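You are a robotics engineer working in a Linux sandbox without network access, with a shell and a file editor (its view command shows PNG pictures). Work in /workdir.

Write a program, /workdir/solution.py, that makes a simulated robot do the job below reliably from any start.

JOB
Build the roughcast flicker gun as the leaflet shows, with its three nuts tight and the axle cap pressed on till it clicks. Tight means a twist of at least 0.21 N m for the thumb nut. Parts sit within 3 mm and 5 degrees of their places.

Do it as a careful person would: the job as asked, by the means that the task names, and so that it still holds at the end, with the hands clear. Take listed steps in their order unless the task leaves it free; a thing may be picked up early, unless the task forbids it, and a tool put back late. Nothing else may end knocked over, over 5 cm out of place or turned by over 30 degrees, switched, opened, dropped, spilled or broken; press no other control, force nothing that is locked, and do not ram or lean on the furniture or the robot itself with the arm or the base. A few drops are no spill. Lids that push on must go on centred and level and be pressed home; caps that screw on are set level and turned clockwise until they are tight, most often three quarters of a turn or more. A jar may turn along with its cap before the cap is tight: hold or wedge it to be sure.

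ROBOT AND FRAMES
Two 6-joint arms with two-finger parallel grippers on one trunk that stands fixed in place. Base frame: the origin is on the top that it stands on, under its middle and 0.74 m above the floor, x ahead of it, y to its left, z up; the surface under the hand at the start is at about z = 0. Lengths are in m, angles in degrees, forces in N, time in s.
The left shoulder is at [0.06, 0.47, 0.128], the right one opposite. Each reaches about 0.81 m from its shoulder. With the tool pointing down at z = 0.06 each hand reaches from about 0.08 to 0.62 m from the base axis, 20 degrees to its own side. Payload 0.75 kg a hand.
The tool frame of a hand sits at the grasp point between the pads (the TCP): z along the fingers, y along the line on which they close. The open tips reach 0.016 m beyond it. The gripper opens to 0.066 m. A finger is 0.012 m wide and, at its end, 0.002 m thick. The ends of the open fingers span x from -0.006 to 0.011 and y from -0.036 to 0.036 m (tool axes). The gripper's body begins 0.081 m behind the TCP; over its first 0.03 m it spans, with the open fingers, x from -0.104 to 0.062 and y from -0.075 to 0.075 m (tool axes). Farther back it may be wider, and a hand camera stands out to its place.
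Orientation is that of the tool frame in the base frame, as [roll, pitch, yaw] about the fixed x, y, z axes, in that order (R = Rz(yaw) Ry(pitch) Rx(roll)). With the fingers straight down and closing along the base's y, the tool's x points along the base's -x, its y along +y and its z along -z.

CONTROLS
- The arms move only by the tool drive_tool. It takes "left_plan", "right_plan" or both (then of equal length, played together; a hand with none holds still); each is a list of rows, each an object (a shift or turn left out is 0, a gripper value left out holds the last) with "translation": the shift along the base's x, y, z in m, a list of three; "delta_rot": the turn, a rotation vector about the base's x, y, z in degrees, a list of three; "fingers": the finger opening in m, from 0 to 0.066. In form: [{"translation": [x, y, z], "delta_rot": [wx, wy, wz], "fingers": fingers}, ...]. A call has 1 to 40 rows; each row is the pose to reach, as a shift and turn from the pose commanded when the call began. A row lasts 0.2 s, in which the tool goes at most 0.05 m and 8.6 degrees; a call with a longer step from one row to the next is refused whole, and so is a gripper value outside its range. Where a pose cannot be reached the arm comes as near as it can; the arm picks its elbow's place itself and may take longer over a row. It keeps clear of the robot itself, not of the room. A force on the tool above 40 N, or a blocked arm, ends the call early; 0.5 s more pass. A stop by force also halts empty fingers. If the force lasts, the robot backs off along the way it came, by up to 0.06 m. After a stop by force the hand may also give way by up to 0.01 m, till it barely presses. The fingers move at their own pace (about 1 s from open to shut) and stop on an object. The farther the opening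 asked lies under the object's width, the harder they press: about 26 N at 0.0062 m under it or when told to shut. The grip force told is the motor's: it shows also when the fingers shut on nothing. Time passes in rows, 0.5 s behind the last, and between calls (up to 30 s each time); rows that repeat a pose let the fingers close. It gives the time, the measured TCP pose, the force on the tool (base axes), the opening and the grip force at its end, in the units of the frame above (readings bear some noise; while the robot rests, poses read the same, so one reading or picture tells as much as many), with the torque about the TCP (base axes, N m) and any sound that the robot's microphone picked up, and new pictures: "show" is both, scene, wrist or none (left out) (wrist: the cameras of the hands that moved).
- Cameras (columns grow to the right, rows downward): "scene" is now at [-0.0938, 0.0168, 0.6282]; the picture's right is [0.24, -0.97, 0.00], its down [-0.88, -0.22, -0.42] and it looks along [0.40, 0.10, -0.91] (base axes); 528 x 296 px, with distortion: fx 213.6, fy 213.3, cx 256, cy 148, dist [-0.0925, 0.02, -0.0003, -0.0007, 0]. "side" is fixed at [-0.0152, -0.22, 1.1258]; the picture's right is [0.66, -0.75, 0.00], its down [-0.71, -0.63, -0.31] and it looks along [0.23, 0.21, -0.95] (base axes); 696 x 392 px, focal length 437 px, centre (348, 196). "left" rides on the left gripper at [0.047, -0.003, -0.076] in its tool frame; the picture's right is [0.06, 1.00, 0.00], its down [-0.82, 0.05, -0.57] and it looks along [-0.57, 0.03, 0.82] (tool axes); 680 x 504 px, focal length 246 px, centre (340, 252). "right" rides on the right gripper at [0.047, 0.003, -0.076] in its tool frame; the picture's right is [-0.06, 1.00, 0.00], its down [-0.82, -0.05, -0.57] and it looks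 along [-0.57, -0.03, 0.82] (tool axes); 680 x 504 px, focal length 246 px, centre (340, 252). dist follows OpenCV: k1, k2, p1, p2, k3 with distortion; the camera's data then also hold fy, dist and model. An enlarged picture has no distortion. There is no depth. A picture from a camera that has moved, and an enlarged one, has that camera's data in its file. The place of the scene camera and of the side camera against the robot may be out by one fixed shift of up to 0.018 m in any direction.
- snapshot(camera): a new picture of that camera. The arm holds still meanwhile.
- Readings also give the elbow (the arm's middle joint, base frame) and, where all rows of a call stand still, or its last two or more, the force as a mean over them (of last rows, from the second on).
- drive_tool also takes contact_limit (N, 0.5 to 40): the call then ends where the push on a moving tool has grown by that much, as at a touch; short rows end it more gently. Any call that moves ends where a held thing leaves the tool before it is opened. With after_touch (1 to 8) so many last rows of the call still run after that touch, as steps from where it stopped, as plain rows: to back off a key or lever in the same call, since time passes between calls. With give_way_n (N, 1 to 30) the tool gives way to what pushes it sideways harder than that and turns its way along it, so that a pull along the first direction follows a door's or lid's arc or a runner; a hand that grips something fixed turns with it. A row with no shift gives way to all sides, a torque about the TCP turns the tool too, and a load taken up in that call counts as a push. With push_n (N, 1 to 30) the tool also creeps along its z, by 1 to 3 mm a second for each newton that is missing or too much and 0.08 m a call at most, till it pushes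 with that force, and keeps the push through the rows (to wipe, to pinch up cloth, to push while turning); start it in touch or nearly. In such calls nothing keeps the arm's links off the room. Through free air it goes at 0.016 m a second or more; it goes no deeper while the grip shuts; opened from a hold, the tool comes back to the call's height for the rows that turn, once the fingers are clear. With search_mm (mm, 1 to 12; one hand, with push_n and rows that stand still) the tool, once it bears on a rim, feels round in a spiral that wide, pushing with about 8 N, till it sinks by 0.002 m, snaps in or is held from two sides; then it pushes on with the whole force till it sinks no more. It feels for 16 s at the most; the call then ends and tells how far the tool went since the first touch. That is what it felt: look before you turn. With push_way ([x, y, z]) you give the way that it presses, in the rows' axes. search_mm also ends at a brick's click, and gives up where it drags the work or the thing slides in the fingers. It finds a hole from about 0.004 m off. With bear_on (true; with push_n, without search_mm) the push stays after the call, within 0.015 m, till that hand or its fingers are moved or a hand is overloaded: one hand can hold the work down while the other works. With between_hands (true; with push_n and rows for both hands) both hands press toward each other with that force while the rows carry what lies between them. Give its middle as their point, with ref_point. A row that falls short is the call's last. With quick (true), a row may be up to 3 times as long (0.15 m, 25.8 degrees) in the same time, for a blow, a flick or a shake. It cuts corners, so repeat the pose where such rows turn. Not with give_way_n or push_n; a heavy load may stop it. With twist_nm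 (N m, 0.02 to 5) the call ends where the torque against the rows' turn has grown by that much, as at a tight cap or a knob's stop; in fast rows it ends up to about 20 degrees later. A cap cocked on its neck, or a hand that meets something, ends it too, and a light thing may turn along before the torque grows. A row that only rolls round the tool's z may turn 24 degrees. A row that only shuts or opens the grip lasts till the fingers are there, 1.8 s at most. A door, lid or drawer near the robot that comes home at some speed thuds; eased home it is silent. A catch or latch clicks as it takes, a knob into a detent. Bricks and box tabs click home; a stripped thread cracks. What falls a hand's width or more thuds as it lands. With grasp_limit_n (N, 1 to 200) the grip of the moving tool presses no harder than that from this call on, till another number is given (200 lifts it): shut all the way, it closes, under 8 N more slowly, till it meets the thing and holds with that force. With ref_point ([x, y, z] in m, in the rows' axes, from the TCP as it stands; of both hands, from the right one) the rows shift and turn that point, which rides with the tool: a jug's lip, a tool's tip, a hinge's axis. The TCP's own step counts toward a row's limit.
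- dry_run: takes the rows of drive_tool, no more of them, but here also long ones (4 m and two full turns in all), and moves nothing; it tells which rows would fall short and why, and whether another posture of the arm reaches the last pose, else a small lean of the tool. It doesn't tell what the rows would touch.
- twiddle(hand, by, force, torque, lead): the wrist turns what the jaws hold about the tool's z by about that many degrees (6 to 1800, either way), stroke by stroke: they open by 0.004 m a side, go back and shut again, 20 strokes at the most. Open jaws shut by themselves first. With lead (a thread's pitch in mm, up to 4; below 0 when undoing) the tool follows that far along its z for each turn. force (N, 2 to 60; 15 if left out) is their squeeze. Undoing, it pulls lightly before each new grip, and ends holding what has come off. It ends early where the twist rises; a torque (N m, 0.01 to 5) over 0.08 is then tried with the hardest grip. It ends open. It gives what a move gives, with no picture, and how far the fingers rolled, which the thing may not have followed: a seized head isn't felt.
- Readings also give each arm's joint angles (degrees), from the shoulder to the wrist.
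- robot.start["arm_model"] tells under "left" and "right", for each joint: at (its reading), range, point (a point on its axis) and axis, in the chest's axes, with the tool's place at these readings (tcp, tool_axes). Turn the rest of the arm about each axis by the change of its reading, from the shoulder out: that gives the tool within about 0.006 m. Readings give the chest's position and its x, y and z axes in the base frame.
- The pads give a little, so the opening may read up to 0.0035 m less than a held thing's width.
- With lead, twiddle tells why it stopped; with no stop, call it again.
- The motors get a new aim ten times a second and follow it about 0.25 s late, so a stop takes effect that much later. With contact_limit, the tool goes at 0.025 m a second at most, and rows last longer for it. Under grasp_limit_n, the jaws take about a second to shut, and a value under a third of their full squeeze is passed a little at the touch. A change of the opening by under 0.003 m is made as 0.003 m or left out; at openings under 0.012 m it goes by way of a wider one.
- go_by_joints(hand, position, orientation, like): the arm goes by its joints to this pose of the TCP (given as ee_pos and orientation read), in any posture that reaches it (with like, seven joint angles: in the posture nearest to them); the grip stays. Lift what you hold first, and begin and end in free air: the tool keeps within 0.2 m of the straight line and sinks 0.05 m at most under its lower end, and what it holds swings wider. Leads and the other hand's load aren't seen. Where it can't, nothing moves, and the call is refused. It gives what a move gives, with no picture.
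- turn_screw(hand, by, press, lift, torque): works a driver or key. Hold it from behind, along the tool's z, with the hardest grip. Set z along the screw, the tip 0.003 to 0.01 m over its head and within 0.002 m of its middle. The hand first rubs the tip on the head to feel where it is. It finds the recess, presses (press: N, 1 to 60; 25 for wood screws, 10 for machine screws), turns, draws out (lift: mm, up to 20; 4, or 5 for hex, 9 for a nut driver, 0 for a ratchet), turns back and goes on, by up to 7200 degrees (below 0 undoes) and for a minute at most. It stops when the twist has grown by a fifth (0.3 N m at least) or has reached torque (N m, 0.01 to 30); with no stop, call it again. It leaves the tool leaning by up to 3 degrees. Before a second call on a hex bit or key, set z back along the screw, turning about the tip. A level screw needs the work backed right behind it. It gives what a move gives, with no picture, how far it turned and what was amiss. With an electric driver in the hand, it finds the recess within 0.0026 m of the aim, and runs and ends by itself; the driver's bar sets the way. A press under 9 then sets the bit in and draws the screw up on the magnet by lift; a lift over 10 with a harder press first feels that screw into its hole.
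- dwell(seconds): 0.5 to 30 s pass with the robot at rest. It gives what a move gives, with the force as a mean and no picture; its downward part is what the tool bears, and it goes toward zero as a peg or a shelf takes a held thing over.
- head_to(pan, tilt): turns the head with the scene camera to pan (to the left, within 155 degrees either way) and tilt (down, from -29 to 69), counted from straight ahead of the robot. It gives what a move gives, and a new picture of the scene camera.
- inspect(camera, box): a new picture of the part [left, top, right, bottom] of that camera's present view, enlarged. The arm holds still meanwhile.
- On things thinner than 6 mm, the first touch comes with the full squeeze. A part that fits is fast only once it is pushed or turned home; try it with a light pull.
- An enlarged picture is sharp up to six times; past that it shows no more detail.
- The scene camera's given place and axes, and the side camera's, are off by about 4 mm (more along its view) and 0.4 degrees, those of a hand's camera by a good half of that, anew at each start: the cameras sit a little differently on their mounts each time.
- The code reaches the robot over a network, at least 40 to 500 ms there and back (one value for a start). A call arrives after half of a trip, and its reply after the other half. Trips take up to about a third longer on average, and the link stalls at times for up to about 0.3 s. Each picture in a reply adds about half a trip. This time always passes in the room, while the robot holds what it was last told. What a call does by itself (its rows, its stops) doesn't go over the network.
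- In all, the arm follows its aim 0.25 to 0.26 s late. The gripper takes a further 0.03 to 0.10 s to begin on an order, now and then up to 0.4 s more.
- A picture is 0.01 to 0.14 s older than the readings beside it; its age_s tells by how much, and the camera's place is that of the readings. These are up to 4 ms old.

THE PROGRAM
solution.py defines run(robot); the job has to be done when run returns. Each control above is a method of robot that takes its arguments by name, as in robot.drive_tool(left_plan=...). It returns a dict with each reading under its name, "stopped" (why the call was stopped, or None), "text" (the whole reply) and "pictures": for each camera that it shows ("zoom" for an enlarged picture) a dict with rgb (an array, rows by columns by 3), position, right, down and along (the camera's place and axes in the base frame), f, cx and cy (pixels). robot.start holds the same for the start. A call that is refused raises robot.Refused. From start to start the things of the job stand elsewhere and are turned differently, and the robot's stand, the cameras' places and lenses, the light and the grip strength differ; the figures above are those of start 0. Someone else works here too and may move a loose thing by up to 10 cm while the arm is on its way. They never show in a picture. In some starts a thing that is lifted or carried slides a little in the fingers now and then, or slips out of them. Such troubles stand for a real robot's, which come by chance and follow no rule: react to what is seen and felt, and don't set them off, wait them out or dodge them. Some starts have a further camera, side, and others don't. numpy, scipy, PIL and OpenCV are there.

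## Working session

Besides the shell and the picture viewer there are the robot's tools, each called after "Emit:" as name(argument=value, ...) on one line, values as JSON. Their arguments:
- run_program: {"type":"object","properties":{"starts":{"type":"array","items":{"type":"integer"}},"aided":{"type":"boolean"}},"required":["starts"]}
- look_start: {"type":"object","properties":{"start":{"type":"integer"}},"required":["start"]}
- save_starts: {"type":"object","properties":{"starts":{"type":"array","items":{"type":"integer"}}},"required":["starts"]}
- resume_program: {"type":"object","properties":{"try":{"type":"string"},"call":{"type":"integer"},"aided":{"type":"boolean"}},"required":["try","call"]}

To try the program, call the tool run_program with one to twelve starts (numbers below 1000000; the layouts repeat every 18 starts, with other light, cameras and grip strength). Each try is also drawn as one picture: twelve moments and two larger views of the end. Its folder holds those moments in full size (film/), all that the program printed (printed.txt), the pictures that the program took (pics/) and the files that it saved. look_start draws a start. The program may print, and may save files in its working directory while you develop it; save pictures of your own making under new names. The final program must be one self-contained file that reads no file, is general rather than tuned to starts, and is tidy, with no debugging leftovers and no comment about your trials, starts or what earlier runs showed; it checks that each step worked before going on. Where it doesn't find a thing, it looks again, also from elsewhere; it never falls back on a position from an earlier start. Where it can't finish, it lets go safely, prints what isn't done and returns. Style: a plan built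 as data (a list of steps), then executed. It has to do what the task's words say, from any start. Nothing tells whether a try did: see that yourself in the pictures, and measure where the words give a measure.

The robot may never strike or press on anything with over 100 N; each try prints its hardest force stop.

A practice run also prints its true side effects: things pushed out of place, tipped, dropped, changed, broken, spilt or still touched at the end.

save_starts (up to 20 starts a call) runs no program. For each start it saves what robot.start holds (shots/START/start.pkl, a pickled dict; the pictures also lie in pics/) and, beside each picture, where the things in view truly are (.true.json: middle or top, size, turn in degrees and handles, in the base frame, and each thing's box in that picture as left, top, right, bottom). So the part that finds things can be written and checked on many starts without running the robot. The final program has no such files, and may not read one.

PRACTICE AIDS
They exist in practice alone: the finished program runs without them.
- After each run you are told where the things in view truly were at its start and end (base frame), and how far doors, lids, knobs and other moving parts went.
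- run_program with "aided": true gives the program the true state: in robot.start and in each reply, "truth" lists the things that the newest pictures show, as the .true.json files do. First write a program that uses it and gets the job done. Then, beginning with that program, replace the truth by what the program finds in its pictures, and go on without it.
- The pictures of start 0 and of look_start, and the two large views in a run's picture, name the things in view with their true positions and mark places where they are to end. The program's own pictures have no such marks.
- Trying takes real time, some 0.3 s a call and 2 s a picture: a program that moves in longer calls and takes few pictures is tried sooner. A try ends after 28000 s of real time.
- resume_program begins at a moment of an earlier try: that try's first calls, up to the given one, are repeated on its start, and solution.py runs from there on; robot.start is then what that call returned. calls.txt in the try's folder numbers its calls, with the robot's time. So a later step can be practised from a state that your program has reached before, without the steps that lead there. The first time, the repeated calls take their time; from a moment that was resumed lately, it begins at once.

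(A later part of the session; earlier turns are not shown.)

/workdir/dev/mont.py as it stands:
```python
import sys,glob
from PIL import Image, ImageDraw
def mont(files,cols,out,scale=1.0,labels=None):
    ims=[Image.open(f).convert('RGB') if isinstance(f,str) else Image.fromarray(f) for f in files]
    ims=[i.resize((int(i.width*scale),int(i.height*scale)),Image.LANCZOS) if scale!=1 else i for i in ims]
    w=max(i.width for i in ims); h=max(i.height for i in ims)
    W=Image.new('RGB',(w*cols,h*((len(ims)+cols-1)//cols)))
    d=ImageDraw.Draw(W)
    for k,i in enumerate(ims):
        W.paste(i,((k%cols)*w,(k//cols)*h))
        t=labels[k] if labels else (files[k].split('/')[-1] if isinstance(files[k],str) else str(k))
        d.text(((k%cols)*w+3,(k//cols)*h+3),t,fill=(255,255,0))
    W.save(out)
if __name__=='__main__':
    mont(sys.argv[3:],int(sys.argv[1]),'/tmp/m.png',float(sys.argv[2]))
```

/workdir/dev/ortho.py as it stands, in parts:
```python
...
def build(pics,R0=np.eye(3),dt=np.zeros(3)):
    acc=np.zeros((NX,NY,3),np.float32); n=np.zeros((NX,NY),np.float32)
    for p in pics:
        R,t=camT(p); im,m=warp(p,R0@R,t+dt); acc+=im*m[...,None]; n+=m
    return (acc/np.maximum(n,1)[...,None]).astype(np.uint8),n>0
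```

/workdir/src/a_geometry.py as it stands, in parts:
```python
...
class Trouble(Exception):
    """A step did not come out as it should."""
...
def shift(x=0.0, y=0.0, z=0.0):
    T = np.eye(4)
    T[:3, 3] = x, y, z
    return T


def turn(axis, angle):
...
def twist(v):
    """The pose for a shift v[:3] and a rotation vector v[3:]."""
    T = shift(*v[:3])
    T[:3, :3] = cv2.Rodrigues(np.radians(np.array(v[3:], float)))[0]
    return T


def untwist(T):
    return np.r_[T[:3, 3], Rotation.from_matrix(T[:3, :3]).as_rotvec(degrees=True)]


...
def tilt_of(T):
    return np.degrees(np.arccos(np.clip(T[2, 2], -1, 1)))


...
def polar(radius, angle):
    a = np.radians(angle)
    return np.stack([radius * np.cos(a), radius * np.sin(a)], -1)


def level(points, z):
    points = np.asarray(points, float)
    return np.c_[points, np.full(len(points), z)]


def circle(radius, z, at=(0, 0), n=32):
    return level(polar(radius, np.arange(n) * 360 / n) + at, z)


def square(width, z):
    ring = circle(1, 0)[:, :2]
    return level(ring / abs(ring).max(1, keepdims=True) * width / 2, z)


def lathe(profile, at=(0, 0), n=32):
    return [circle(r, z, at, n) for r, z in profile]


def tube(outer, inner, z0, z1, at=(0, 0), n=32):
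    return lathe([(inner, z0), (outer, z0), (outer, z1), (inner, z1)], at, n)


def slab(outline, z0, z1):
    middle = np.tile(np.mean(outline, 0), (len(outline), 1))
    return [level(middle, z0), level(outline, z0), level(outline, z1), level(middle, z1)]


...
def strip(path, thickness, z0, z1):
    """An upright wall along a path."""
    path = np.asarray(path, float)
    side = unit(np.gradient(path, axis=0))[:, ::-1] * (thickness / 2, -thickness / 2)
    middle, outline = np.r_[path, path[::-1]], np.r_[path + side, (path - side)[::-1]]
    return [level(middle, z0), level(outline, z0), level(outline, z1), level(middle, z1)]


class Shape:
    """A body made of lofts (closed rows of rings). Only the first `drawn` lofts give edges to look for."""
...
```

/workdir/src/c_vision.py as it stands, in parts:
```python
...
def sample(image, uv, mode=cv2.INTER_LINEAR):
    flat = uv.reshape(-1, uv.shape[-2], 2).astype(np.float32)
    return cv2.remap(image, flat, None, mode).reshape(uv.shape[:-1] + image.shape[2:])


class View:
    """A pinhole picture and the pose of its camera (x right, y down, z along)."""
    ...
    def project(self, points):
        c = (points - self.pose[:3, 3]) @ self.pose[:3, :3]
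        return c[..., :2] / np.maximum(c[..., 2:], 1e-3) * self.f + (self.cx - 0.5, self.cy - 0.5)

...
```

```bash
cd /workdir; cat > /tmp/t2.py <<'EOF'
exec(open('/workdir/dev/look.py').read())
for s in range(18):
    st=pickle.load(open('/workdir/shots/%d/start.pkl'%s,'rb')); o=[]
    for h in('left','right'):
        T=np.eye(4); T[:3,:3]=Rotation.from_euler('xyz',st[h+'_orientation'],degrees=True).as_matrix(); T[:3,3]=np.array(st[h+'_ee_pos'])*1000
        p=st['pictures'][h]; C=np.eye(4); C[:3,:3]=np.c_[p['right'],p['down'],p['along']]; C[:3,3]=np.array(p['position'])*1000
        o+=[T[:3,3].round(),round(tilt_of(T)),untwist(inv(T)@C),round(p['f']),p['rgb'].shape[:2],'dist' in p]
    p=st['pictures']['scene']
    print(s,*o,round(p['f']),p['rgb'].shape[:2],p['cx'],p['cy'])
print(st.keys()); print(st['text'][:200]); print(st['pictures']['left']['right'].tolist())
EOF
python3 /tmp/t2.py
```

```text
0 [390. 336. 269.] 179 [ 47.12  -2.45 -75.81 -28.14 -26.46  83.65] 246 (504, 680) False [346. -60. 218.] 179 [ 46.92   2.73 -75.72 -26.88 -28.55  90.17] 246 (504, 680) False 214 (296, 528) 256.0 148.0
1 [390. 254. 220.] 179 [ 47.12  -2.33 -76.02 -28.06 -26.45  83.66] 246 (504, 680) False [ 332. -115.  219.] 179 [ 46.73   2.38 -75.71 -26.87 -28.56  90.3 ] 246 (504, 680) False 250 (296, 528) 256.0 148.0
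2 [276. 222. 321.] 179 [ 46.85  -3.4  -75.81 -28.03 -26.47  83.64] 246 (504, 680) False [348. -42. 218.] 179 [ 47.21   3.37 -75.42 -26.83 -28.62  90.26] 246 (504, 680) False 228 (296, 528) 256.0 148.0
3 [296. 195. 267.] 179 [ 47.35  -2.97 -75.9  -28.06 -26.48  83.49] 246 (504, 680) False [283. -51. 256.] 179 [ 46.55   2.93 -75.79 -26.89 -28.51  90.18] 246 (504, 680) False 250 (296, 528) 256.0 148.0
4 [279. 219. 322.] 179 [ 47.62  -2.69 -75.88 -28.09 -26.37  83.62] 246 (504, 680) False [345. -65. 218.] 179 [ 46.56   2.78 -75.64 -26.86 -28.48  90.18] 246 (504, 680) False 237 (296, 528) 256.0 148.0
5 [302. 184. 290.] 179 [ 47.02  -2.3  -75.97 -28.02 -26.46  83.59] 246 (504, 680) False [ 336. -102.  219.] 179 [ 46.8    2.2  -75.58 -26.85 -28.63  90.22] 246 (504, 680) False 247 (296, 528) 256.0 148.0
6 [300. 188. 261.] 179 [ 46.61  -3.04 -76.09 -27.97 -26.34  83.68] 246 (504, 680) False [349. -46. 218.] 179 [ 47.32   3.05 -75.62 -26.81 -28.5   90.29] 246 (504, 680) False 212 (296, 528) 256.0 148.0
7 [370. 377. 309.] 179 [ 47.72  -2.48 -75.69 -28.14 -26.43  83.63] 246 (504, 680) False [ 394. -469.  202.] 179 [ 46.23   2.69 -75.51 -26.85 -28.48  90.18] 246 (504, 680) False 212 (296, 528) 256.0 148.0
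8 [314. 277. 312.] 179 [ 46.19  -3.15 -76.03 -28.02 -26.5   83.67] 246 (504, 680) False [286. -19. 218.] 179 [ 47.69   2.92 -75.7  -26.81 -28.62  90.21] 246 (504, 680) False 283 (296, 528) 256.0 148.0
9 [268. 359. 302.] 179 [ 47.46  -2.94 -75.77 -28.14 -26.52  83.69] 246 (504, 680) False [ 395. -470.  202.] 179 [ 46.62   3.61 -75.73 -26.95 -28.56  90.3 ] 246 (504, 680) False 258 (296, 528) 256.0 148.0
10 [307. 285. 330.] 179 [ 46.76  -2.39 -75.78 -28.11 -26.45  83.62] 246 (504, 680) False [348. -46. 218.] 179 [ 47.23   2.15 -75.6  -26.9  -28.62  90.17] 246 (504, 680) False 278 (296, 528) 256.0 148.0
11 [389. 420. 263.] 179 [ 47.26  -3.04 -75.82 -28.04 -26.34  83.65] 246 (504, 680) False [287.   3. 218.] 179 [ 46.54   3.53 -75.6  -26.82 -28.38  90.18] 246 (504, 680) False 263 (296, 528) 256.0 148.0
12 [280. 350. 334.] 179 [ 47.    -3.37 -75.8  -28.09 -26.35  83.71] 246 (504, 680) False [ 395. -470.  202.] 179 [ 47.17   3.31 -75.51 -26.86 -28.43  90.32] 246 (504, 680) False 240 (296, 528) 256.0 148.0
13 [327. 262. 290.] 179 [ 46.89  -2.05 -75.8  -28.21 -26.46  83.59] 246 (504, 680) False [349. -37. 218.] 179 [ 47.05   2.33 -75.43 -26.96 -28.63  90.17] 246 (504, 680) False 237 (296, 528) 256.0 148.0
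14 [299. 189. 266.] 179 [ 47.35  -2.4  -75.99 -28.28 -26.34  83.58] 246 (504, 680) False [ 334. -110.  219.] 179 [ 47.03   2.48 -75.61 -27.03 -28.41  90.16] 246 (504, 680) False 255 (296, 528) 256.0 148.0
15 [324. 140. 220.] 179 [ 46.64  -2.2  -75.61 -28.15 -26.53  83.62] 246 (504, 680) False [338. -94. 218.] 179 [ 47.16   2.25 -75.63 -26.96 -28.56  90.23] 246 (504, 680) False 255 (296, 528) 256.0 148.0
16 [323. 143. 220.] 179 [ 46.35  -2.71 -76.12 -28.07 -26.41  83.6 ] 246 (504, 680) False [ 325. -135.  220.] 179 [ 47.64   2.21 -75.59 -26.93 -28.45  90.27] 246 (504, 680) False 228 (296, 528) 256.0 148.0
17 [309. 172. 247.] 179 [ 47.34  -2.42 -75.8  -28.04 -26.56  83.57] 246 (504, 680) False [ 265. -110.  220.] 179 [ 46.59   2.58 -75.49 -26.87 -28.67  90.22] 246 (504, 680) False 207 (296, 528) 256.0 148.0
dict_keys(['stopped', 'text', 'time_s', 'left_ee_pos', 'left_orientation', 'left_contact_force', 'left_ft_torque', 'left_width', 'left_finger_force', 'left_joint angles', 'left_elbow', 'right_ee_pos', 'right_orientation', 'right_contact_force', 'right_ft_torque', 'right_width', 'right_finger_force', 'right_joint angles', 'right_elbow', 'chest position', 'chest axes', 'head pan, tilt', 'pictures', 'arm_model'])
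time_s: 0.0
left_ee_pos: [0.3093, 0.1715, 0.2467]
left_orientation: [179.0, -0.8, 179.7]
left_contact_force: [0.2, -0.3, 0.5]
left_ft_torque: [-0.03, 0.02, -0.01]
left_width: 0.0661
left_finger_force:
[-0.0546, 0.9983, 0.0164]
```

```bash
cd /workdir; cat > /tmp/t2.py <<'EOF'
exec(open('/workdir/dev/look.py').read())
st,log=pickle.load(open('/workdir/runs/004_start2/log.pkl','rb'))
for n,tag,kw,r,c,t in [(0,'cal',0,st,0,0)]+log:
  if tag=='cal':
    for h in ('left','right'):
      if h in r['pictures']:
        T=np.eye(4); T[:3,:3]=Rotation.from_euler('xyz',r[h+'_orientation'],degrees=True).as_matrix(); T[:3,3]=np.array(r[h+'_ee_pos'])*1000
        p=r['pictures'][h]; C=np.eye(4); C[:3,:3]=np.c_[p['right'],p['down'],p['along']]; C[:3,3]=np.array(p['position'])*1000
        M=untwist(inv(T)@C); s=-1 if h=='left' else 1
        print(h,M, T[:3,:3]@(M[:3]-[47,s*2.9,-75.7]),p['age_s'])
print(st['arm_model'])
EOF
python3 /tmp/t2.py
```

```text
left [ 46.85  -3.4  -75.81 -28.03 -26.47  83.64] [ 0.15 -0.5   0.1 ] 0.116
right [ 47.21   3.37 -75.42 -26.83 -28.62  90.26] [-0.22  0.46 -0.29] 0.106
left [ 46.4   -3.16 -75.92 -28.07 -26.45  83.63] [ 0.16 -0.64  0.21] 0.105
left [ 46.6   -1.81 -75.95 -28.13 -26.5   83.68] [ 0.32 -1.12  0.21] 0.129
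left [ 47.48  -2.68 -75.99 -28.09 -26.41  83.65] [ 0.25 -0.48  0.26] 0.13
left [ 47.28  -3.39 -75.89 -28.06 -26.44  83.62] [ 0.03 -0.57  0.18] 0.127
left [ 47.57  -2.8  -75.88 -28.06 -26.45  83.66] [ 0.02 -0.59  0.16] 0.108
left [ 47.71  -3.02 -75.75 -28.1  -26.41  83.66] [ 0.15 -0.6   0.38] 0.133
left [ 47.54  -3.05 -75.85 -28.04 -26.43  83.7 ] [ 0.17 -0.4   0.38] 0.125
left [ 47.66  -3.15 -75.7  -28.03 -26.36  83.64] [ 0.16 -0.61  0.31] 0.107
left [ 46.38  -3.19 -75.77 -28.04 -26.55  83.65] [ 0.03 -0.58  0.37] 0.116
left [ 46.29  -3.37 -75.8  -28.1  -26.47  83.64] [ 0.34 -0.71  0.33] 0.108
left [ 46.4   -2.81 -75.75 -28.08 -26.52  83.59] [ 0.14 -0.57  0.15] 0.133
left [ 46.33  -2.79 -75.78 -28.05 -26.51  83.68] [ 0.28 -0.62  0.07] 0.114
left [ 46.57  -2.8  -75.54 -28.15 -26.51  83.61] [ 0.2  -0.39 -0.16] 0.106
left [ 46.73  -2.54 -76.11 -28.14 -26.46  83.66] [-0.16 -0.42  0.4 ] 0.13
left [ 46.77  -2.01 -75.65 -28.12 -26.5   83.61] [ 0.34 -0.85 -0.07] 0.122
left [ 47.36  -3.43 -75.9  -28.06 -26.42  83.71] [ 0.02 -0.64  0.2 ] 0.114
left [ 46.28  -3.05 -75.91 -28.08 -26.5   83.66] [ 0.3  -0.67  0.21] 0.105
left [ 46.35  -3.04 -75.87 -28.02 -26.46  83.62] [ 0.27 -0.61  0.17] 0.13
right [ 46.74   3.26 -75.52 -26.83 -28.53  90.23] [-0.17  0.41 -0.17] 0.128
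right [ 46.62   2.54 -75.94 -26.93 -28.55  90.22] [-0.12  0.51  0.23] 0.119
right [ 47.13   2.15 -75.68 -26.91 -28.55  90.23] [-0.39  0.65 -0.06] 0.11
right [ 47.59   3.06 -75.39 -26.84 -28.56  90.27] [-0.44  0.41 -0.32] 0.107
right [ 47.57   2.36 -75.46 -26.85 -28.63  90.22] [-0.45  0.64 -0.27] 0.108
right [ 47.63   2.68 -75.35 -26.84 -28.57  90.27] [-0.23  0.71 -0.02] 0.1
right [ 47.51   2.95 -75.3  -26.91 -28.61  90.26] [ 0.03  0.64 -0.11] 0.115
right [ 47.53   2.73 -75.46 -26.9  -28.62  90.27] [-0.29  0.53  0.04] 0.131
right [ 46.89   3.18 -75.61 -26.82 -28.59  90.23] [-0.18  0.25 -0.02] 0.107
right [ 46.98   3.23 -75.62 -26.81 -28.5   90.25] [-0.13  0.3  -0.06] 0.132
right [ 46.66   3.07 -75.48 -26.86 -28.5   90.3 ] [-0.18  0.38 -0.16] 0.123
right [ 46.82   3.02 -75.59 -26.92 -28.5   90.23] [-0.08  0.2  -0.11] 0.115
right [ 46.49   3.12 -75.76 -26.84 -28.46  90.22] [-0.11  0.54  0.07] 0.107
right [ 46.68   2.29 -75.61 -26.9  -28.52  90.26] [-0.18  0.66 -0.1 ] 0.121
right [ 46.59   2.2  -75.31 -26.93 -28.49  90.28] [-0.03  0.8  -0.41] 0.102
right [ 47.57   3.21 -75.63 -26.77 -28.58  90.22] [-0.35  0.54 -0.08] 0.104
right [ 46.46   3.21 -75.65 -26.83 -28.48  90.21] [-0.01  0.62 -0.04] 0.118
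right [ 46.6    3.25 -75.51 -26.84 -28.48  90.24] [-0.12  0.52 -0.19] 0.11
{'left': {'at': [48.84, -2.45, 0.0, 74.95, 0.1, 108.64, 48.64], 'range': [[-175.0, 175.0], [-104.0, 70.0], [0.0, 0.0], [2.0, 178.0], [-175.0, 175.0], [-105.0, 126.0], [-175.0, 175.0]], 'point': [[0.06, 0.47, -0.048], [0.06, 0.47, 0.0], [0.06, 0.47, 0.0], [0.0907, 0.4349, 0.3023], [0.2163, 0.2913, 0.3624], [0.279, 0.2195, 0.3925], [0.2775, 0.2209, 0.2878]], 'axis': [[0.0, 0.0, -1.0], [0.7528, 0.6582, 0.0], [0.0, 0.0, 0.0], [0.7528, 0.6582, 0.0], [-0.6278, 0.718, -0.3007], [0.7532, 0.6578, -0.0017], [0.0144, -0.0138, 0.9998]], 'slides': [False, False, False, False, False, False, False], 'tcp': [0.2762, 0.2222, 0.1928], 'tool_axes': [[-0.9999, 0.003, 0.0136], [0.0032, 0.9999, 0.0138], [-0.0136, 0.0138, -0.9998]]}, 'right': {'at': [55.96, 39.2, 0.0, 32.28, 0.07, 109.82, 55.36], 'range': [[-175.0, 175.0], [-104.0, 70.0], [0.0, 0.0], [2.0, 178.0], [-175.0, 175.0], [-105.0, 126.0], [-175.0, 175.0]], 'point': [[0.06, -0.47, -0.048], [0.06, -0.47, 0.0], [0.06, -0.47, 0.0], [0.192, -0.2746, 0.1949], [0.2981, -0.1175, 0.2584], [0.3512, -0.0389, 0.2901], [0.3498, -0.0408, 0.1854]], 'axis': [[0.0, 0.0, 1.0], [-0.8287, 0.5598, 0.0], [0.0, 0.0, 0.0], [-0.8287, 0.5598, 0.0], [0.5308, 0.7858, 0.3176], [-0.8289, 0.5594, 0.0012], [-0.0137, -0.0182, -0.9997]], 'slides': [False, False, False, False, False, False, False], 'tcp': [0.3485, -0.0425, 0.0905], 'tool_axes': [[-0.9999, -0.01, 0.0131], [-0.0102, 0.9998, -0.018], [-0.0129, -0.0181, -0.9998]]}}
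```

```bash
cd /workdir; cat > src/b_parts.py <<'EOF'
# ---------------------------------------------------------------- the kit and the hand

ROD_A, ROD_B, ROD_C, PIN_D = (-85.2, 75.0), (19.0, 71.1), (80.1, -73.6), (59.0, 12.1)
BASE_TOP, PIN_TOP, ROD_TOP, SHAFT_TOP, AXLE_TOP = 4.0, 115.2, 137.2, 160.0, 169.0
OUTLINE = np.concatenate([polar(r, np.arange(a, b + 1, 15)) + at for at, r, a, b in (
    (ROD_A, 19.9, 90, 195), ((0, 0), 76, 210, 255), (ROD_C, 13.8, 270, 360),
    ((81.8, 30), 12.1, 0, 60), (ROD_B, 13.8, 60, 90))])
HOOD_WALL = np.r_[polar(66.1, np.linspace(75, 270, 27)), [(40, -66.1), (80, -66.1)]]


def rod(at, radius, top, tip, taper):
    return lathe([(0, BASE_TOP), (radius, BASE_TOP), (radius, top - taper), (tip, top), (0, top)], at, 16)


def keyed_hub(radius, height):
    return [square(14.8, 0), circle(radius, 0), circle(radius, height), square(14.8, height)]


def tines(phase):
    return [strip(polar(np.linspace(16, 50, 6), a + phase + np.array([0, 0.6, 2.7, 6, 9.5, 14.1])), 1.4, 0, 8)
            for a in range(0, 360, 20)]


def taper(*sections):
    """A loft through rectangles (x0, x1, y0, y1, z), z rising."""
    rings = [level([(x0, y0), (x1, y0), (x1, y1), (x0, y1)], z) for x0, x1, y0, y1, z in sections]
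    return [np.tile(rings[0].mean(0), (4, 1))] + rings + [np.tile(rings[-1].mean(0), (4, 1))]


RODS = [rod((0, 0), 4, AXLE_TOP, 2.55, 2.2), rod(PIN_D, 3, PIN_TOP, 1.58, 4.6)] + [
    rod(at, 4, ROD_TOP, 3.05, 1.8) for at in (ROD_A, ROD_B, ROD_C)]
SHAPES = {
    'frame': Shape([slab(OUTLINE, 0, BASE_TOP)] + RODS),
    'shaft': Shape([[circle(4.6, 0), circle(13, 0), circle(13, 3), square(13.6, 3), square(13.6, 155.8),
                     circle(4.6, 155.8)]]),
    'wheel': Shape([keyed_hub(16, 18)] + tines(9), drawn=1),
    'spacer': Shape([tube(15, 10.3, 0, 12, n=24)]),
    'handle': Shape([lathe([(4.55, 0), (12, 0), (14.7, 28), (15.6, 56.3), (14.7, 84.6), (12, 112.6), (4.55, 112.6)],
                           n=24)]),
    'bar': Shape([tube(6.8, 3.4, 0, 111, n=24)]),
    'hood': Shape([strip(HOOD_WALL, 1.8, 0, 113)] + [tube(7.5, 4.7, 0, 113, at, 16) for at in (ROD_B, ROD_C)]),
    'plate': Shape([slab(OUTLINE, 0, 4), tube(18, 10.7, 4, 26, n=24)] + [
        lathe([(4.8, 0), (5.3, 0), (5.3, 4.01), (4.8, 4.02)], at, 16) for at in (ROD_A, ROD_B, ROD_C)]),
    'nut': Shape([[circle(r, z, n=12) for r, z in ((4.45, 0), (14, 0), (14, 14), (4.45, 14))]]),
    'crank': Shape([keyed_hub(14.8, 14), box(13, 73, -7.5, 7.5, 0, 6),
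                    lathe([(0, 6), (6, 6), (6, 12), (10.8, 17), (10.8, 47), (8.5, 50), (0, 50)], (66, 0), 20)]),
    'cap': Shape([lathe([(0, 0), (9.5, 0), (9.5, 12), (0, 13.5)], n=24)]),
}

FINGER = (-28, 33, 7, 28, -55), (-22.5, 19.5, 5.9, 23, -40), (-1.6, 8.1, 0, 2, 16)
FINGER_FOOT = -24, 24, -4, 30, -81, -55
FINGERS = (Shape([taper(*FINGER), box(*FINGER_FOOT)], drawn=1),
           Shape([taper(*[(x0, x1, -y1, -y0, z) for x0, x1, y0, y1, z in FINGER]),
                  box(*FINGER_FOOT[:2], -FINGER_FOOT[3], -FINGER_FOOT[2], *FINGER_FOOT[4:])], drawn=1))
PALM = Shape([box(-24, 24, -75, 75, -112, -81), box(24, 62, -12, 12, -95, -76), box(-32, 32, -36, 36, -215, -112),
              taper((-75, -24, -30, 30, -140), (-112, -24, -30, 30, -112), (-104, -85, -30, 30, -83))])
EOF
cat > src/d_arm.py <<'EOF'
# ---------------------------------------------------------------- the arms

UPPER_ARM, FOREARM, HAND, ELBOW_SET = 305.9, 300.0, 199.7, 11.22
SHOULDER = {'left': np.array([60, 470, 128.0]), 'right': np.array([60, -470, 128.0])}
MOUNT = {'left': twist((47, -2.9, -75.75, -28.08, -26.46, 83.64)),
         'right': twist((47, 2.9, -75.6, -26.88, -28.54, 90.23))}
JOINT_LOW, JOINT_HIGH = np.array([-175, -104, 2, -175, 5, -175]), np.array([175, 70, 178, 175, 126, 175])
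FRICTION = np.array([0.27, 0.55, 0.35, 0.2, 0.1, 0.3])
OPEN = 66.0


def links(side, q):
    """The elbow, the wrist and the tool's pose for the joint angles of an ideal arm."""
    base = shift(*SHOULDER[side]) @ turn('z', q[0])
    elbow = base @ turn('y', q[1] + ELBOW_SET) @ shift(z=UPPER_ARM)
    wrist = elbow @ turn('y', q[2] - ELBOW_SET) @ shift(z=FOREARM)
    return elbow[:3, 3], wrist[:3, 3], wrist @ turn('z', q[3]) @ turn('y', q[4]) @ turn('z', q[5]) @ shift(z=HAND)


def chain(side, q):
    return links(side, q)[2]


def joints(side, T):
    """The joint angles of an ideal arm for tool poses; NaN where they are out of reach."""
    x, y, z = np.moveaxis(T[..., :3, 3] - HAND * T[..., :3, 2] - SHOULDER[side], -1, 0)
    span, waist, lean = np.sqrt(x * x + y * y + z * z), np.arctan2(y, x), np.arctan2(np.hypot(x, y), z)
    with np.errstate(invalid='ignore'):
        upper = lean - np.arccos((UPPER_ARM ** 2 + span ** 2 - FOREARM ** 2) / (2 * UPPER_ARM * span))
        fore = lean + np.arccos((FOREARM ** 2 + span ** 2 - UPPER_ARM ** 2) / (2 * FOREARM * span))
    cw, sw, cf, sf = np.cos(waist), np.sin(waist), np.cos(fore), np.sin(fore)
    back = np.stack([cw * cf, sw * cf, -sf, -sw, cw, 0 * cw, cw * sf, sw * sf, cf], -1).reshape(x.shape + (3, 3))
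    M = back @ T[..., :3, :3]
    q = np.stack([waist, upper, fore - upper, np.arctan2(M[..., 1, 2], M[..., 0, 2]),
                  np.arccos(np.clip(M[..., 2, 2], -1, 1)), np.arctan2(M[..., 2, 1], -M[..., 2, 0])], -1)
    return np.degrees(q) + (0, -ELBOW_SET, ELBOW_SET, 0, 0, 0)


def pointing(heading, tilt=0.0):
    """A tool that points down, leant by tilt toward heading. With tilt above 0 its camera is underneath."""
    return turn('z', heading) @ turn('y', 180 - tilt)


def camera_pose(picture):
    T = shift(*np.array(picture['position']) * 1000)
    T[:3, :3] = Rotation.from_matrix(np.c_[picture['right'], picture['down'], picture['along']]).as_matrix()
    return T


class Flaws:
    """How an arm differs from its readings: joint offsets, sag, the camera's seat and the arm's stand."""
    DOUBT = np.array([3.0] * 6 + [0.4, 0.6, 0.2] + [2.5] * 3 + [0.25] * 3 + [6, 6, 1.5])
    USUAL = np.array([0.0] * 6 + [0.1, -0.5, 0] + [0] * 9)

    def __init__(self, side, values=USUAL):
        self.side, self.values = side, np.array(values)
        self.mount = twist(values[9:15]) @ MOUNT[side]
        self.stand = shift(*values[15:])

    def bend(self, q):
        upper, fore = np.radians(q[..., 1] + ELBOW_SET), np.radians(q[..., 1] + q[..., 2])
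        roll, pitch = np.radians(q[..., 3]), np.radians(q[..., 4])
        hand = np.sin(fore) * np.cos(pitch) + np.cos(fore) * np.sin(pitch) * np.cos(roll)
        bend = np.zeros(q.shape) + self.values[:6]
        bend[..., 1] += self.values[6] * (np.sin(upper) + 0.55 * np.sin(fore) + 0.1 * hand)
        bend[..., 2] += self.values[7] * (np.sin(fore) + 0.2 * hand)
        bend[..., 4] += self.values[8] * hand
        return bend

    def tool(self, q):
        return self.stand @ chain(self.side, q + self.bend(q))

    def camera(self, q):
        return self.tool(q) @ self.mount

    def solve(self, T):
        q = joints(self.side, inv(self.stand) @ T)
        return q - self.bend(q - self.bend(q))


class Arm:
    """One arm: true poses from its readings, and moves that allow for the friction in its joints."""

    def __init__(self, rig, side):
        self.rig, self.side, self.flaws = rig, side, Flaws(side)
        self.offset, self.offsets = np.zeros(3), 0
        self.trim, self.sense = np.array([0, -1, -0.3, 0, -0.2, 0]), np.zeros(6)
        self.read(rig.robot.start)
        self.aim, self.goal = chain(side, self.q), self.q

    def read(self, reply):
        T = shift(*np.array(reply[self.side + '_ee_pos']) * 1000)
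        T[:3, :3] = Rotation.from_euler('xyz', reply[self.side + '_orientation'], degrees=True).as_matrix()
        picture = (reply.get('pictures') or {}).get(self.side)
        if picture:
            self.offsets += 1
            self.offset += (T[:3, 3] - self.told(picture)[:3, 3] - self.offset) / self.offsets
        self.q = joints(self.side, shift(*-self.offset) @ T)
        self.width = reply[self.side + '_width'] * 1000
        self.force = np.array(reply[self.side + '_contact_force'])

    def told(self, picture):
        return camera_pose(picture) @ inv(MOUNT[self.side])

    @property
    def tool(self):
        return self.flaws.tool(self.q)

    def jaws(self, tool=None, width=None):
        tool, width = self.tool if tool is None else tool, self.width if width is None else width
        return [(finger, tool @ shift(y=s * width / 2)) for finger, s in zip(FINGERS, (1, -1))]

    def look(self, points=None):
        """A picture from the hand, enlarged on the points if there are any."""
        if points is None:
            picture = self.rig.call('snapshot', camera=self.side)['pictures'][self.side]
        else:
            lens = self.rig.robot.start['pictures'][self.side]
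            picture = self.rig.enlarge(self.side, as_view(lens, self.flaws.camera(self.q)), points)
        self.q = joints(self.side, self.told(picture))
        return as_view(picture, self.flaws.camera(self.q))

    def reset(self, q):
        """Goes to the joint angles in free air, so that the commanded pose is known again."""
        self.aim, self.goal, self.sense = chain(self.side, q + self.trim), q, np.zeros(6)
        self.rig.call('go_by_joints', hand=self.side, position=(self.aim[:3, 3] / 1000).tolist(),
                      orientation=Rotation.from_matrix(self.aim[:3, :3]).as_euler('xyz', degrees=True).tolist())

    def send(self, aims, fingers=None, **options):
        """Plays commanded poses, one a row."""
        while aims:
            rows = []
            for aim in aims[:40]:
                spin = Rotation.from_matrix(aim[:3, :3] @ self.aim[:3, :3].T).as_rotvec(degrees=True)
                if norm(spin) > 150:
                    break
                rows.append({'translation': ((aim - self.aim)[:3, 3] / 1000).tolist(), 'delta_rot': spin.tolist()})
            if fingers is not None:
                rows[0]['fingers'] = float(np.clip(fingers, 0, OPEN)) / 1000
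            reply = self.rig.call('drive_tool', **{self.side + '_plan': rows}, **options)
            self.aim, aims = aims[len(rows) - 1], aims[len(rows):]
            if reply['stopped']:
                self.aim, self.goal, self.sense = chain(self.side, self.q), self.q, np.zeros(6)
                break
        return reply

    def play(self, path, pace=40.0, free=True, rest=0, **options):
        """Follows joint angles at `pace` mm a row. In free air the end teaches what the joints lag."""
        aims, command, moved = [], joints(self.side, self.aim), np.zeros(6, bool)
        for q in path:
            if np.isnan(q).any():
                raise Trouble('the %s arm cannot reach a pose' % self.side)
            change = abs(q - self.goal) > 0.02
            self.sense, moved = np.where(change, np.sign(q - self.goal), self.sense), moved | change
            target = q + self.trim + self.sense * FRICTION
            bare = untwist(inv(chain(self.side, self.goal)) @ chain(self.side, q))
            count = int(np.ceil(max(norm(bare[:3]) / pace, norm(bare[3:]) / 7.5, abs(q - self.goal).max() / 12, 1e-3)))
            while True:
                steps = [chain(self.side, command + (target - command) * (k + 1) / count) for k in range(count)]
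                gaps = np.array([untwist(inv(a) @ b) for a, b in zip([chain(self.side, command)] + steps, steps)])
                if norm(gaps[:, :3], axis=1).max() < 48 and norm(gaps[:, 3:], axis=1).max() < 8.4:
                    break
                count += 1
            aims, command, self.goal = aims + steps, target, q
        reply = self.send(aims + aims[-1:] * rest, **options)
        if free and reply['stopped']:
            raise Trouble('the %s arm was stopped: %s' % (self.side, reply['stopped']))
        if free:
            self.trim = self.trim + 0.7 * moved * np.clip(self.goal - self.q, -1.5, 1.5)
        return reply

    def line(self, T, start=None, step=15.0):
        """Joint angles along a straight way to a true pose."""
        start = self.flaws.tool(self.goal) if start is None else start
        way, spin = (T - start)[:3, 3], untwist(T @ inv(start))[3:]
        count = int(np.ceil(max(norm(way) / step, norm(spin) / 7, 1e-3)))
        poses = []
        for k in np.arange(1, count + 1) / count:
            poses.append(twist(np.r_[0, 0, 0, spin * k]) @ start)
            poses[-1][:3, 3] = start[:3, 3] + way * k
        return self.flaws.solve(np.array(poses))

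    def move(self, T, pace=25.0, **options):
        return self.play(self.line(T, step=max(pace, 5)), pace, **options)

    def grip(self, width, **options):
        return self.send([self.aim], fingers=width, **options)


def as_view(picture, pose):
    return View(np.ascontiguousarray(picture['rgb']), pose, picture['f'], picture['cx'], picture['cy'])
EOF
cat > src/e_rig.py <<'EOF'
# ---------------------------------------------------------------- the robot as a whole

TABLE = (-60, 760), (-580, 830)


class Rig:
    """Both arms and the head camera, all calibrated against the grain of the table top."""

    def __init__(self, robot):
        self.robot, self.heard = robot, ''
        self.arms = {side: Arm(self, side) for side in SHOULDER}
        self.lens, self.head_flaw = None, np.eye(4)

    def call(self, name, **arguments):
        reply = getattr(self.robot, name)(**arguments)
        if 'left_ee_pos' in reply:
            for arm in self.arms.values():
                arm.read(reply)
        return reply

    def enlarge(self, camera, view, points, zoom=None, bulge=0.0):
        uv = view.project(np.asarray(points, float)) - (view.cx, view.cy)
        uv = uv * (1 + bulge * np.minimum((uv ** 2).sum(1, keepdims=True) / view.f ** 2, 1.5)) + (view.cx, view.cy)
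        low, high = np.clip(uv.min(0), 0, view.size), np.clip(uv.max(0), 0, view.size)
        size = view.size / (zoom or np.clip((view.size / (high - low + 1)).min(), 1.05, 6))
        corner = np.clip((low + high - size) / 2, 0, view.size - size)
        return self.call('inspect', camera=camera, box=np.r_[corner, corner + size].tolist())['pictures']['zoom']

    def head_view(self, picture):
        return as_view(picture, self.head_flaw @ camera_pose(picture))

    def head_look(self, points, zoom=None):
        return self.head_view(self.enlarge('scene', self.head_view(self.lens), points, zoom, 0.85 * self.lens['dist'][0]))

    def overview(self):
        """Enlarged pictures of the whole table, joined into one view that looks straight down from the head."""
        eye = self.head_view(self.lens).pose[:3, 3]
        size = [int(b - a) for a, b in TABLE]
        pose = shift(*eye) @ turn('z', -90) @ turn('x', 180)
        whole = View(np.zeros((*size, 3), np.uint8), pose, eye[2], TABLE[1][1] - eye[1], TABLE[0][1] - eye[0])
        x, y = np.meshgrid(TABLE[0][1] - np.arange(size[0]) - 0.5, TABLE[1][1] - np.arange(size[1]) - 0.5, indexing='ij')
        ground = np.stack([x, y, 0 * x], -1)
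        total, weight = np.zeros((*size, 3), np.float32), np.zeros(size, np.float32)
        for tile in self.tiles(ground[::40, ::40].reshape(-1, 3)):
            uv = tile.project(ground)
            share = np.clip(np.minimum(uv, tile.size - 1 - uv).min(-1) - 1, 0, 12).astype(np.float32)
            total += sample(tile.rgb, uv, cv2.INTER_CUBIC) * share[..., None]
            weight += share
        whole.rgb = (total / np.maximum(weight, 1e-3)[..., None]).astype(np.uint8)
        return whole

    def tiles(self, points, zoom=3.6):
        lens = self.head_view(self.lens)
        uv = lens.project(points) - (lens.cx, lens.cy)
        uv = uv * (1 + 0.85 * self.lens['dist'][0] * np.minimum((uv ** 2).sum(1, keepdims=True) / lens.f ** 2, 1.5))
        uv, size = np.clip(uv + (lens.cx, lens.cy), 0, lens.size), lens.size / zoom

        def spread(values, width):
            count = int(np.ceil(max(np.ptp(values) - width, 0) / (0.9 * width))) + 1
            return np.linspace(values.min(), max(values.max() - width, values.min()), count)

        for top in spread(uv[:, 1], size[1]):
            for left in spread(uv[abs(uv[:, 1] - top - size[1] / 2) <= size[1] / 2 + 1, 0], size[0]):
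                corner = np.minimum((left, top), lens.size - size)
                reply = self.call('inspect', camera='scene', box=np.r_[corner, corner + size].tolist())
                yield self.head_view(reply['pictures']['zoom'])

    def posture(self, side, x, y, z, swing=0.0, tilt=0.0):
        """Joint angles for a place given as for the left arm; swing turns the tool from the arm's own heading."""
        s = 1 if side == 'left' else -1
        heading = np.degrees(np.arctan2(s * y - SHOULDER[side][1], x - SHOULDER[side][0]))
        return self.arms[side].flaws.solve(shift(x, s * y, z) @ pointing(heading + s * swing, tilt))

    def rest(self, side):
        return self.posture(side, 270, 370, 310)
EOF
cat > dev/build.py <<'EOF'
# python3 dev/build.py body.py : library + dev logger + test body -> solution.py
import sys,glob
src='\n\n'.join(open(f).read().rstrip('\n')+'\n' for f in sorted(glob.glob('/workdir/src/*.py')))
if len(sys.argv)>1:
    src+='\n\n'+open('/workdir/dev/logger.py').read()+'\n'+open(sys.argv[1]).read()
open('/workdir/solution.py','w').write(src)
compile(src,'solution.py','exec')
EOF
cat > dev/logger.py <<'EOF'
import pickle,time,traceback,os
np.set_printoptions(precision=2,suppress=True,linewidth=200)
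class Logged:
    def __init__(s,r): s._r=r; s.start=r.start; s.Refused=r.Refused; s.log=[]; s.tag=''
    def __getattr__(s,n):
        if n.startswith('_'): raise AttributeError(n)
        def f(**kw):
            t=time.time(); r=getattr(s._r,n)(**kw); s.log.append((n,s.tag,kw,r,time.time()-t)); return r
        return f
    def save(s): pickle.dump((s.start,s.log),open('log.pkl','wb'))
def run(robot):
    r=Logged(robot); t=time.time(); print('wall start',t)
    try: go(r)
    except Exception: traceback.print_exc()
    finally: r.save(); print('wall',time.time()-t,'cpu',time.process_time(),'calls',len(r.log))
EOF
cat > /tmp/body.py <<'EOF'
def go(r):
    print(os.getcwd(), os.path.exists('/workdir/dev/logger.py'), os.cpu_count())
    rig=Rig(r)
    for s,a in rig.arms.items():
        a.reset(a.flaws.solve(shift(z=25)@a.tool))
        a.play([rig.posture(s,270,370,310)])
    r.tag='head'
    rig.lens=rig.call('head_to',pan=5,tilt=62)['pictures']['scene']
    r.tag='tiles'
    o=rig.overview(); cv2.imwrite('overview.png',o.rgb[...,::-1])
    for s,a in rig.arms.items():
        for p in ((250,300,230,0,25),(300,200,235,0,0),(200,150,235,-50,0),(330,90,240,90,0),(310,100,240,155,0),(330,50,240,150,-30),(320,50,330,0,30),(300,100,240,30,15),(300,110,240,-100,0),(220,260,230,-160,0)):
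            q=rig.posture(s,*p); r.tag='cal'
            g=a.goal; a.play([q],rest=1); print(s,q,'err',a.q-q,'trim',a.trim)
            a.look()
        r.tag=''; a.play([rig.rest(s)])
EOF
python3 dev/build.py /tmp/body.py; cat > /tmp/t2.py <<'EOF'
exec(open('/workdir/dev/look.py').read())
class R: start=pickle.load(open('/workdir/shots/2/start.pkl','rb'))
rig=Rig(R)
for s in rig.arms:
  for p in ((250,300,230,0,25),(300,200,235,0,0),(200,150,235,-50,0),(330,90,240,90,0),(310,100,240,155,0),(330,50,240,150,-30),(320,50,330,0,30),(300,100,240,30,15),(300,110,240,-100,0),(220,260,230,-160,0)):
    q=rig.posture(s,*p); print(s,q,links(s,q)[0],rig.arms[s].flaws.tool(q)[:3,3])
  print(rig.rest(s),links(s,rig.rest(s)))
EOF
python3 /tmp/t2.py
```

```text
left [-41.82 -36.26 125.68   0.    66.11  -0.  ] [-36.49 556.33 405.15] [250. 300. 230.]
left [-48.37   0.27  88.81  -0.    91.34  -0.  ] [100.49 424.45 427.77] [300. 200. 235.]
left [-66.37  -2.01  91.52  -0.    90.92  50.  ] [ 79.62 425.15 429.96] [200. 150. 235.]
left [-54.61  22.87  56.22   0.   101.28 -90.  ] [159.32 330.22 381.32] [330.  90. 240.]
left [ -55.95   18.03   63.72    0.     98.64 -155.  ] [143.68 346.15 394.9 ] [310. 100. 240.]
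left [ -50.37   10.94   79.16  -19.07   66.76 -139.2 ] [133.58 381.15 411.31] [330.  50. 240.]
left [-58.24   9.26  64.01  -0.    77.17   0.  ] [116.33 379.01 414.57] [320.  50. 330.]
left [-60.76   7.27  80.3    8.38  80.39 -34.23] [107.39 385.34 418.11] [300. 100. 240.]
left [-56.31  14.87  68.41  -0.    97.12 100.  ] [134.61 358.08 402.74] [300. 110. 240.]
left [-52.7  -18.02 108.87  -0.    89.6  160.  ] [ 38.05 498.81 431.75] [220. 260. 230.]
[-25.46 -21.85  96.63   0.   105.67   0.  ] (array([  9.04, 494.27, 428.65]), array([270.4 , 369.81, 507.41]), array([[ -0.9 ,   0.43,  -0.01, 268.99],
       [  0.43,   0.9 ,   0.  , 370.48],
       [  0.01,  -0.  ,  -1.  , 307.72],
       [  0.  ,   0.  ,   0.  ,   1.  ]]))
right [ 41.82 -36.26 125.68  -0.    66.11   0.  ] [ -36.49 -556.33  405.15] [ 250. -300.  230.]
right [48.37  0.27 88.81  0.   91.34  0.  ] [ 100.49 -424.45  427.77] [ 300. -200.  235.]
right [ 66.37  -2.01  91.52   0.    90.92 -50.  ] [  79.62 -425.15  429.96] [ 200. -150.  235.]
right [ 54.61  22.87  56.22  -0.   101.28  90.  ] [ 159.32 -330.22  381.32] [330. -90. 240.]
right [ 55.95  18.03  63.72  -0.    98.64 155.  ] [ 143.68 -346.15  394.9 ] [ 310. -100.  240.]
right [ 50.37  10.94  79.16  19.07  66.76 139.2 ] [ 133.58 -381.15  411.31] [330. -50. 240.]
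right [58.24  9.26 64.01  0.   77.17 -0.  ] [ 116.33 -379.01  414.57] [320. -50. 330.]
right [60.76  7.27 80.3  -8.38 80.39 34.23] [ 107.39 -385.34  418.11] [ 300. -100.  240.]
right [  56.31   14.87   68.41    0.     97.12 -100.  ] [ 134.61 -358.08  402.74] [ 300. -110.  240.]
right [  52.7   -18.02  108.87    0.     89.6  -160.  ] [  38.05 -498.81  431.75] [ 220. -260.  230.]
[ 25.46 -21.85  96.63  -0.   105.67  -0.  ] (array([   9.04, -494.27,  428.65]), array([ 270.4 , -369.81,  507.41]), array([[  -0.9 ,   -0.43,   -0.01,  268.99],
       [  -0.43,    0.9 ,   -0.  , -370.48],
       [   0.01,    0.  ,   -1.  ,  307.72],
       [   0.  ,    0.  ,    0.  ,    1.  ]]))
```

```bash
cd /workdir; sed -i 's/((250,300,230,0,25),/((360,380,240,-20,20),/; s/(220,260,230,-160,0)/(240,240,230,-160,0)/' /tmp/body.py; python3 dev/build.py /tmp/body.py
```

```text
(no output)
```

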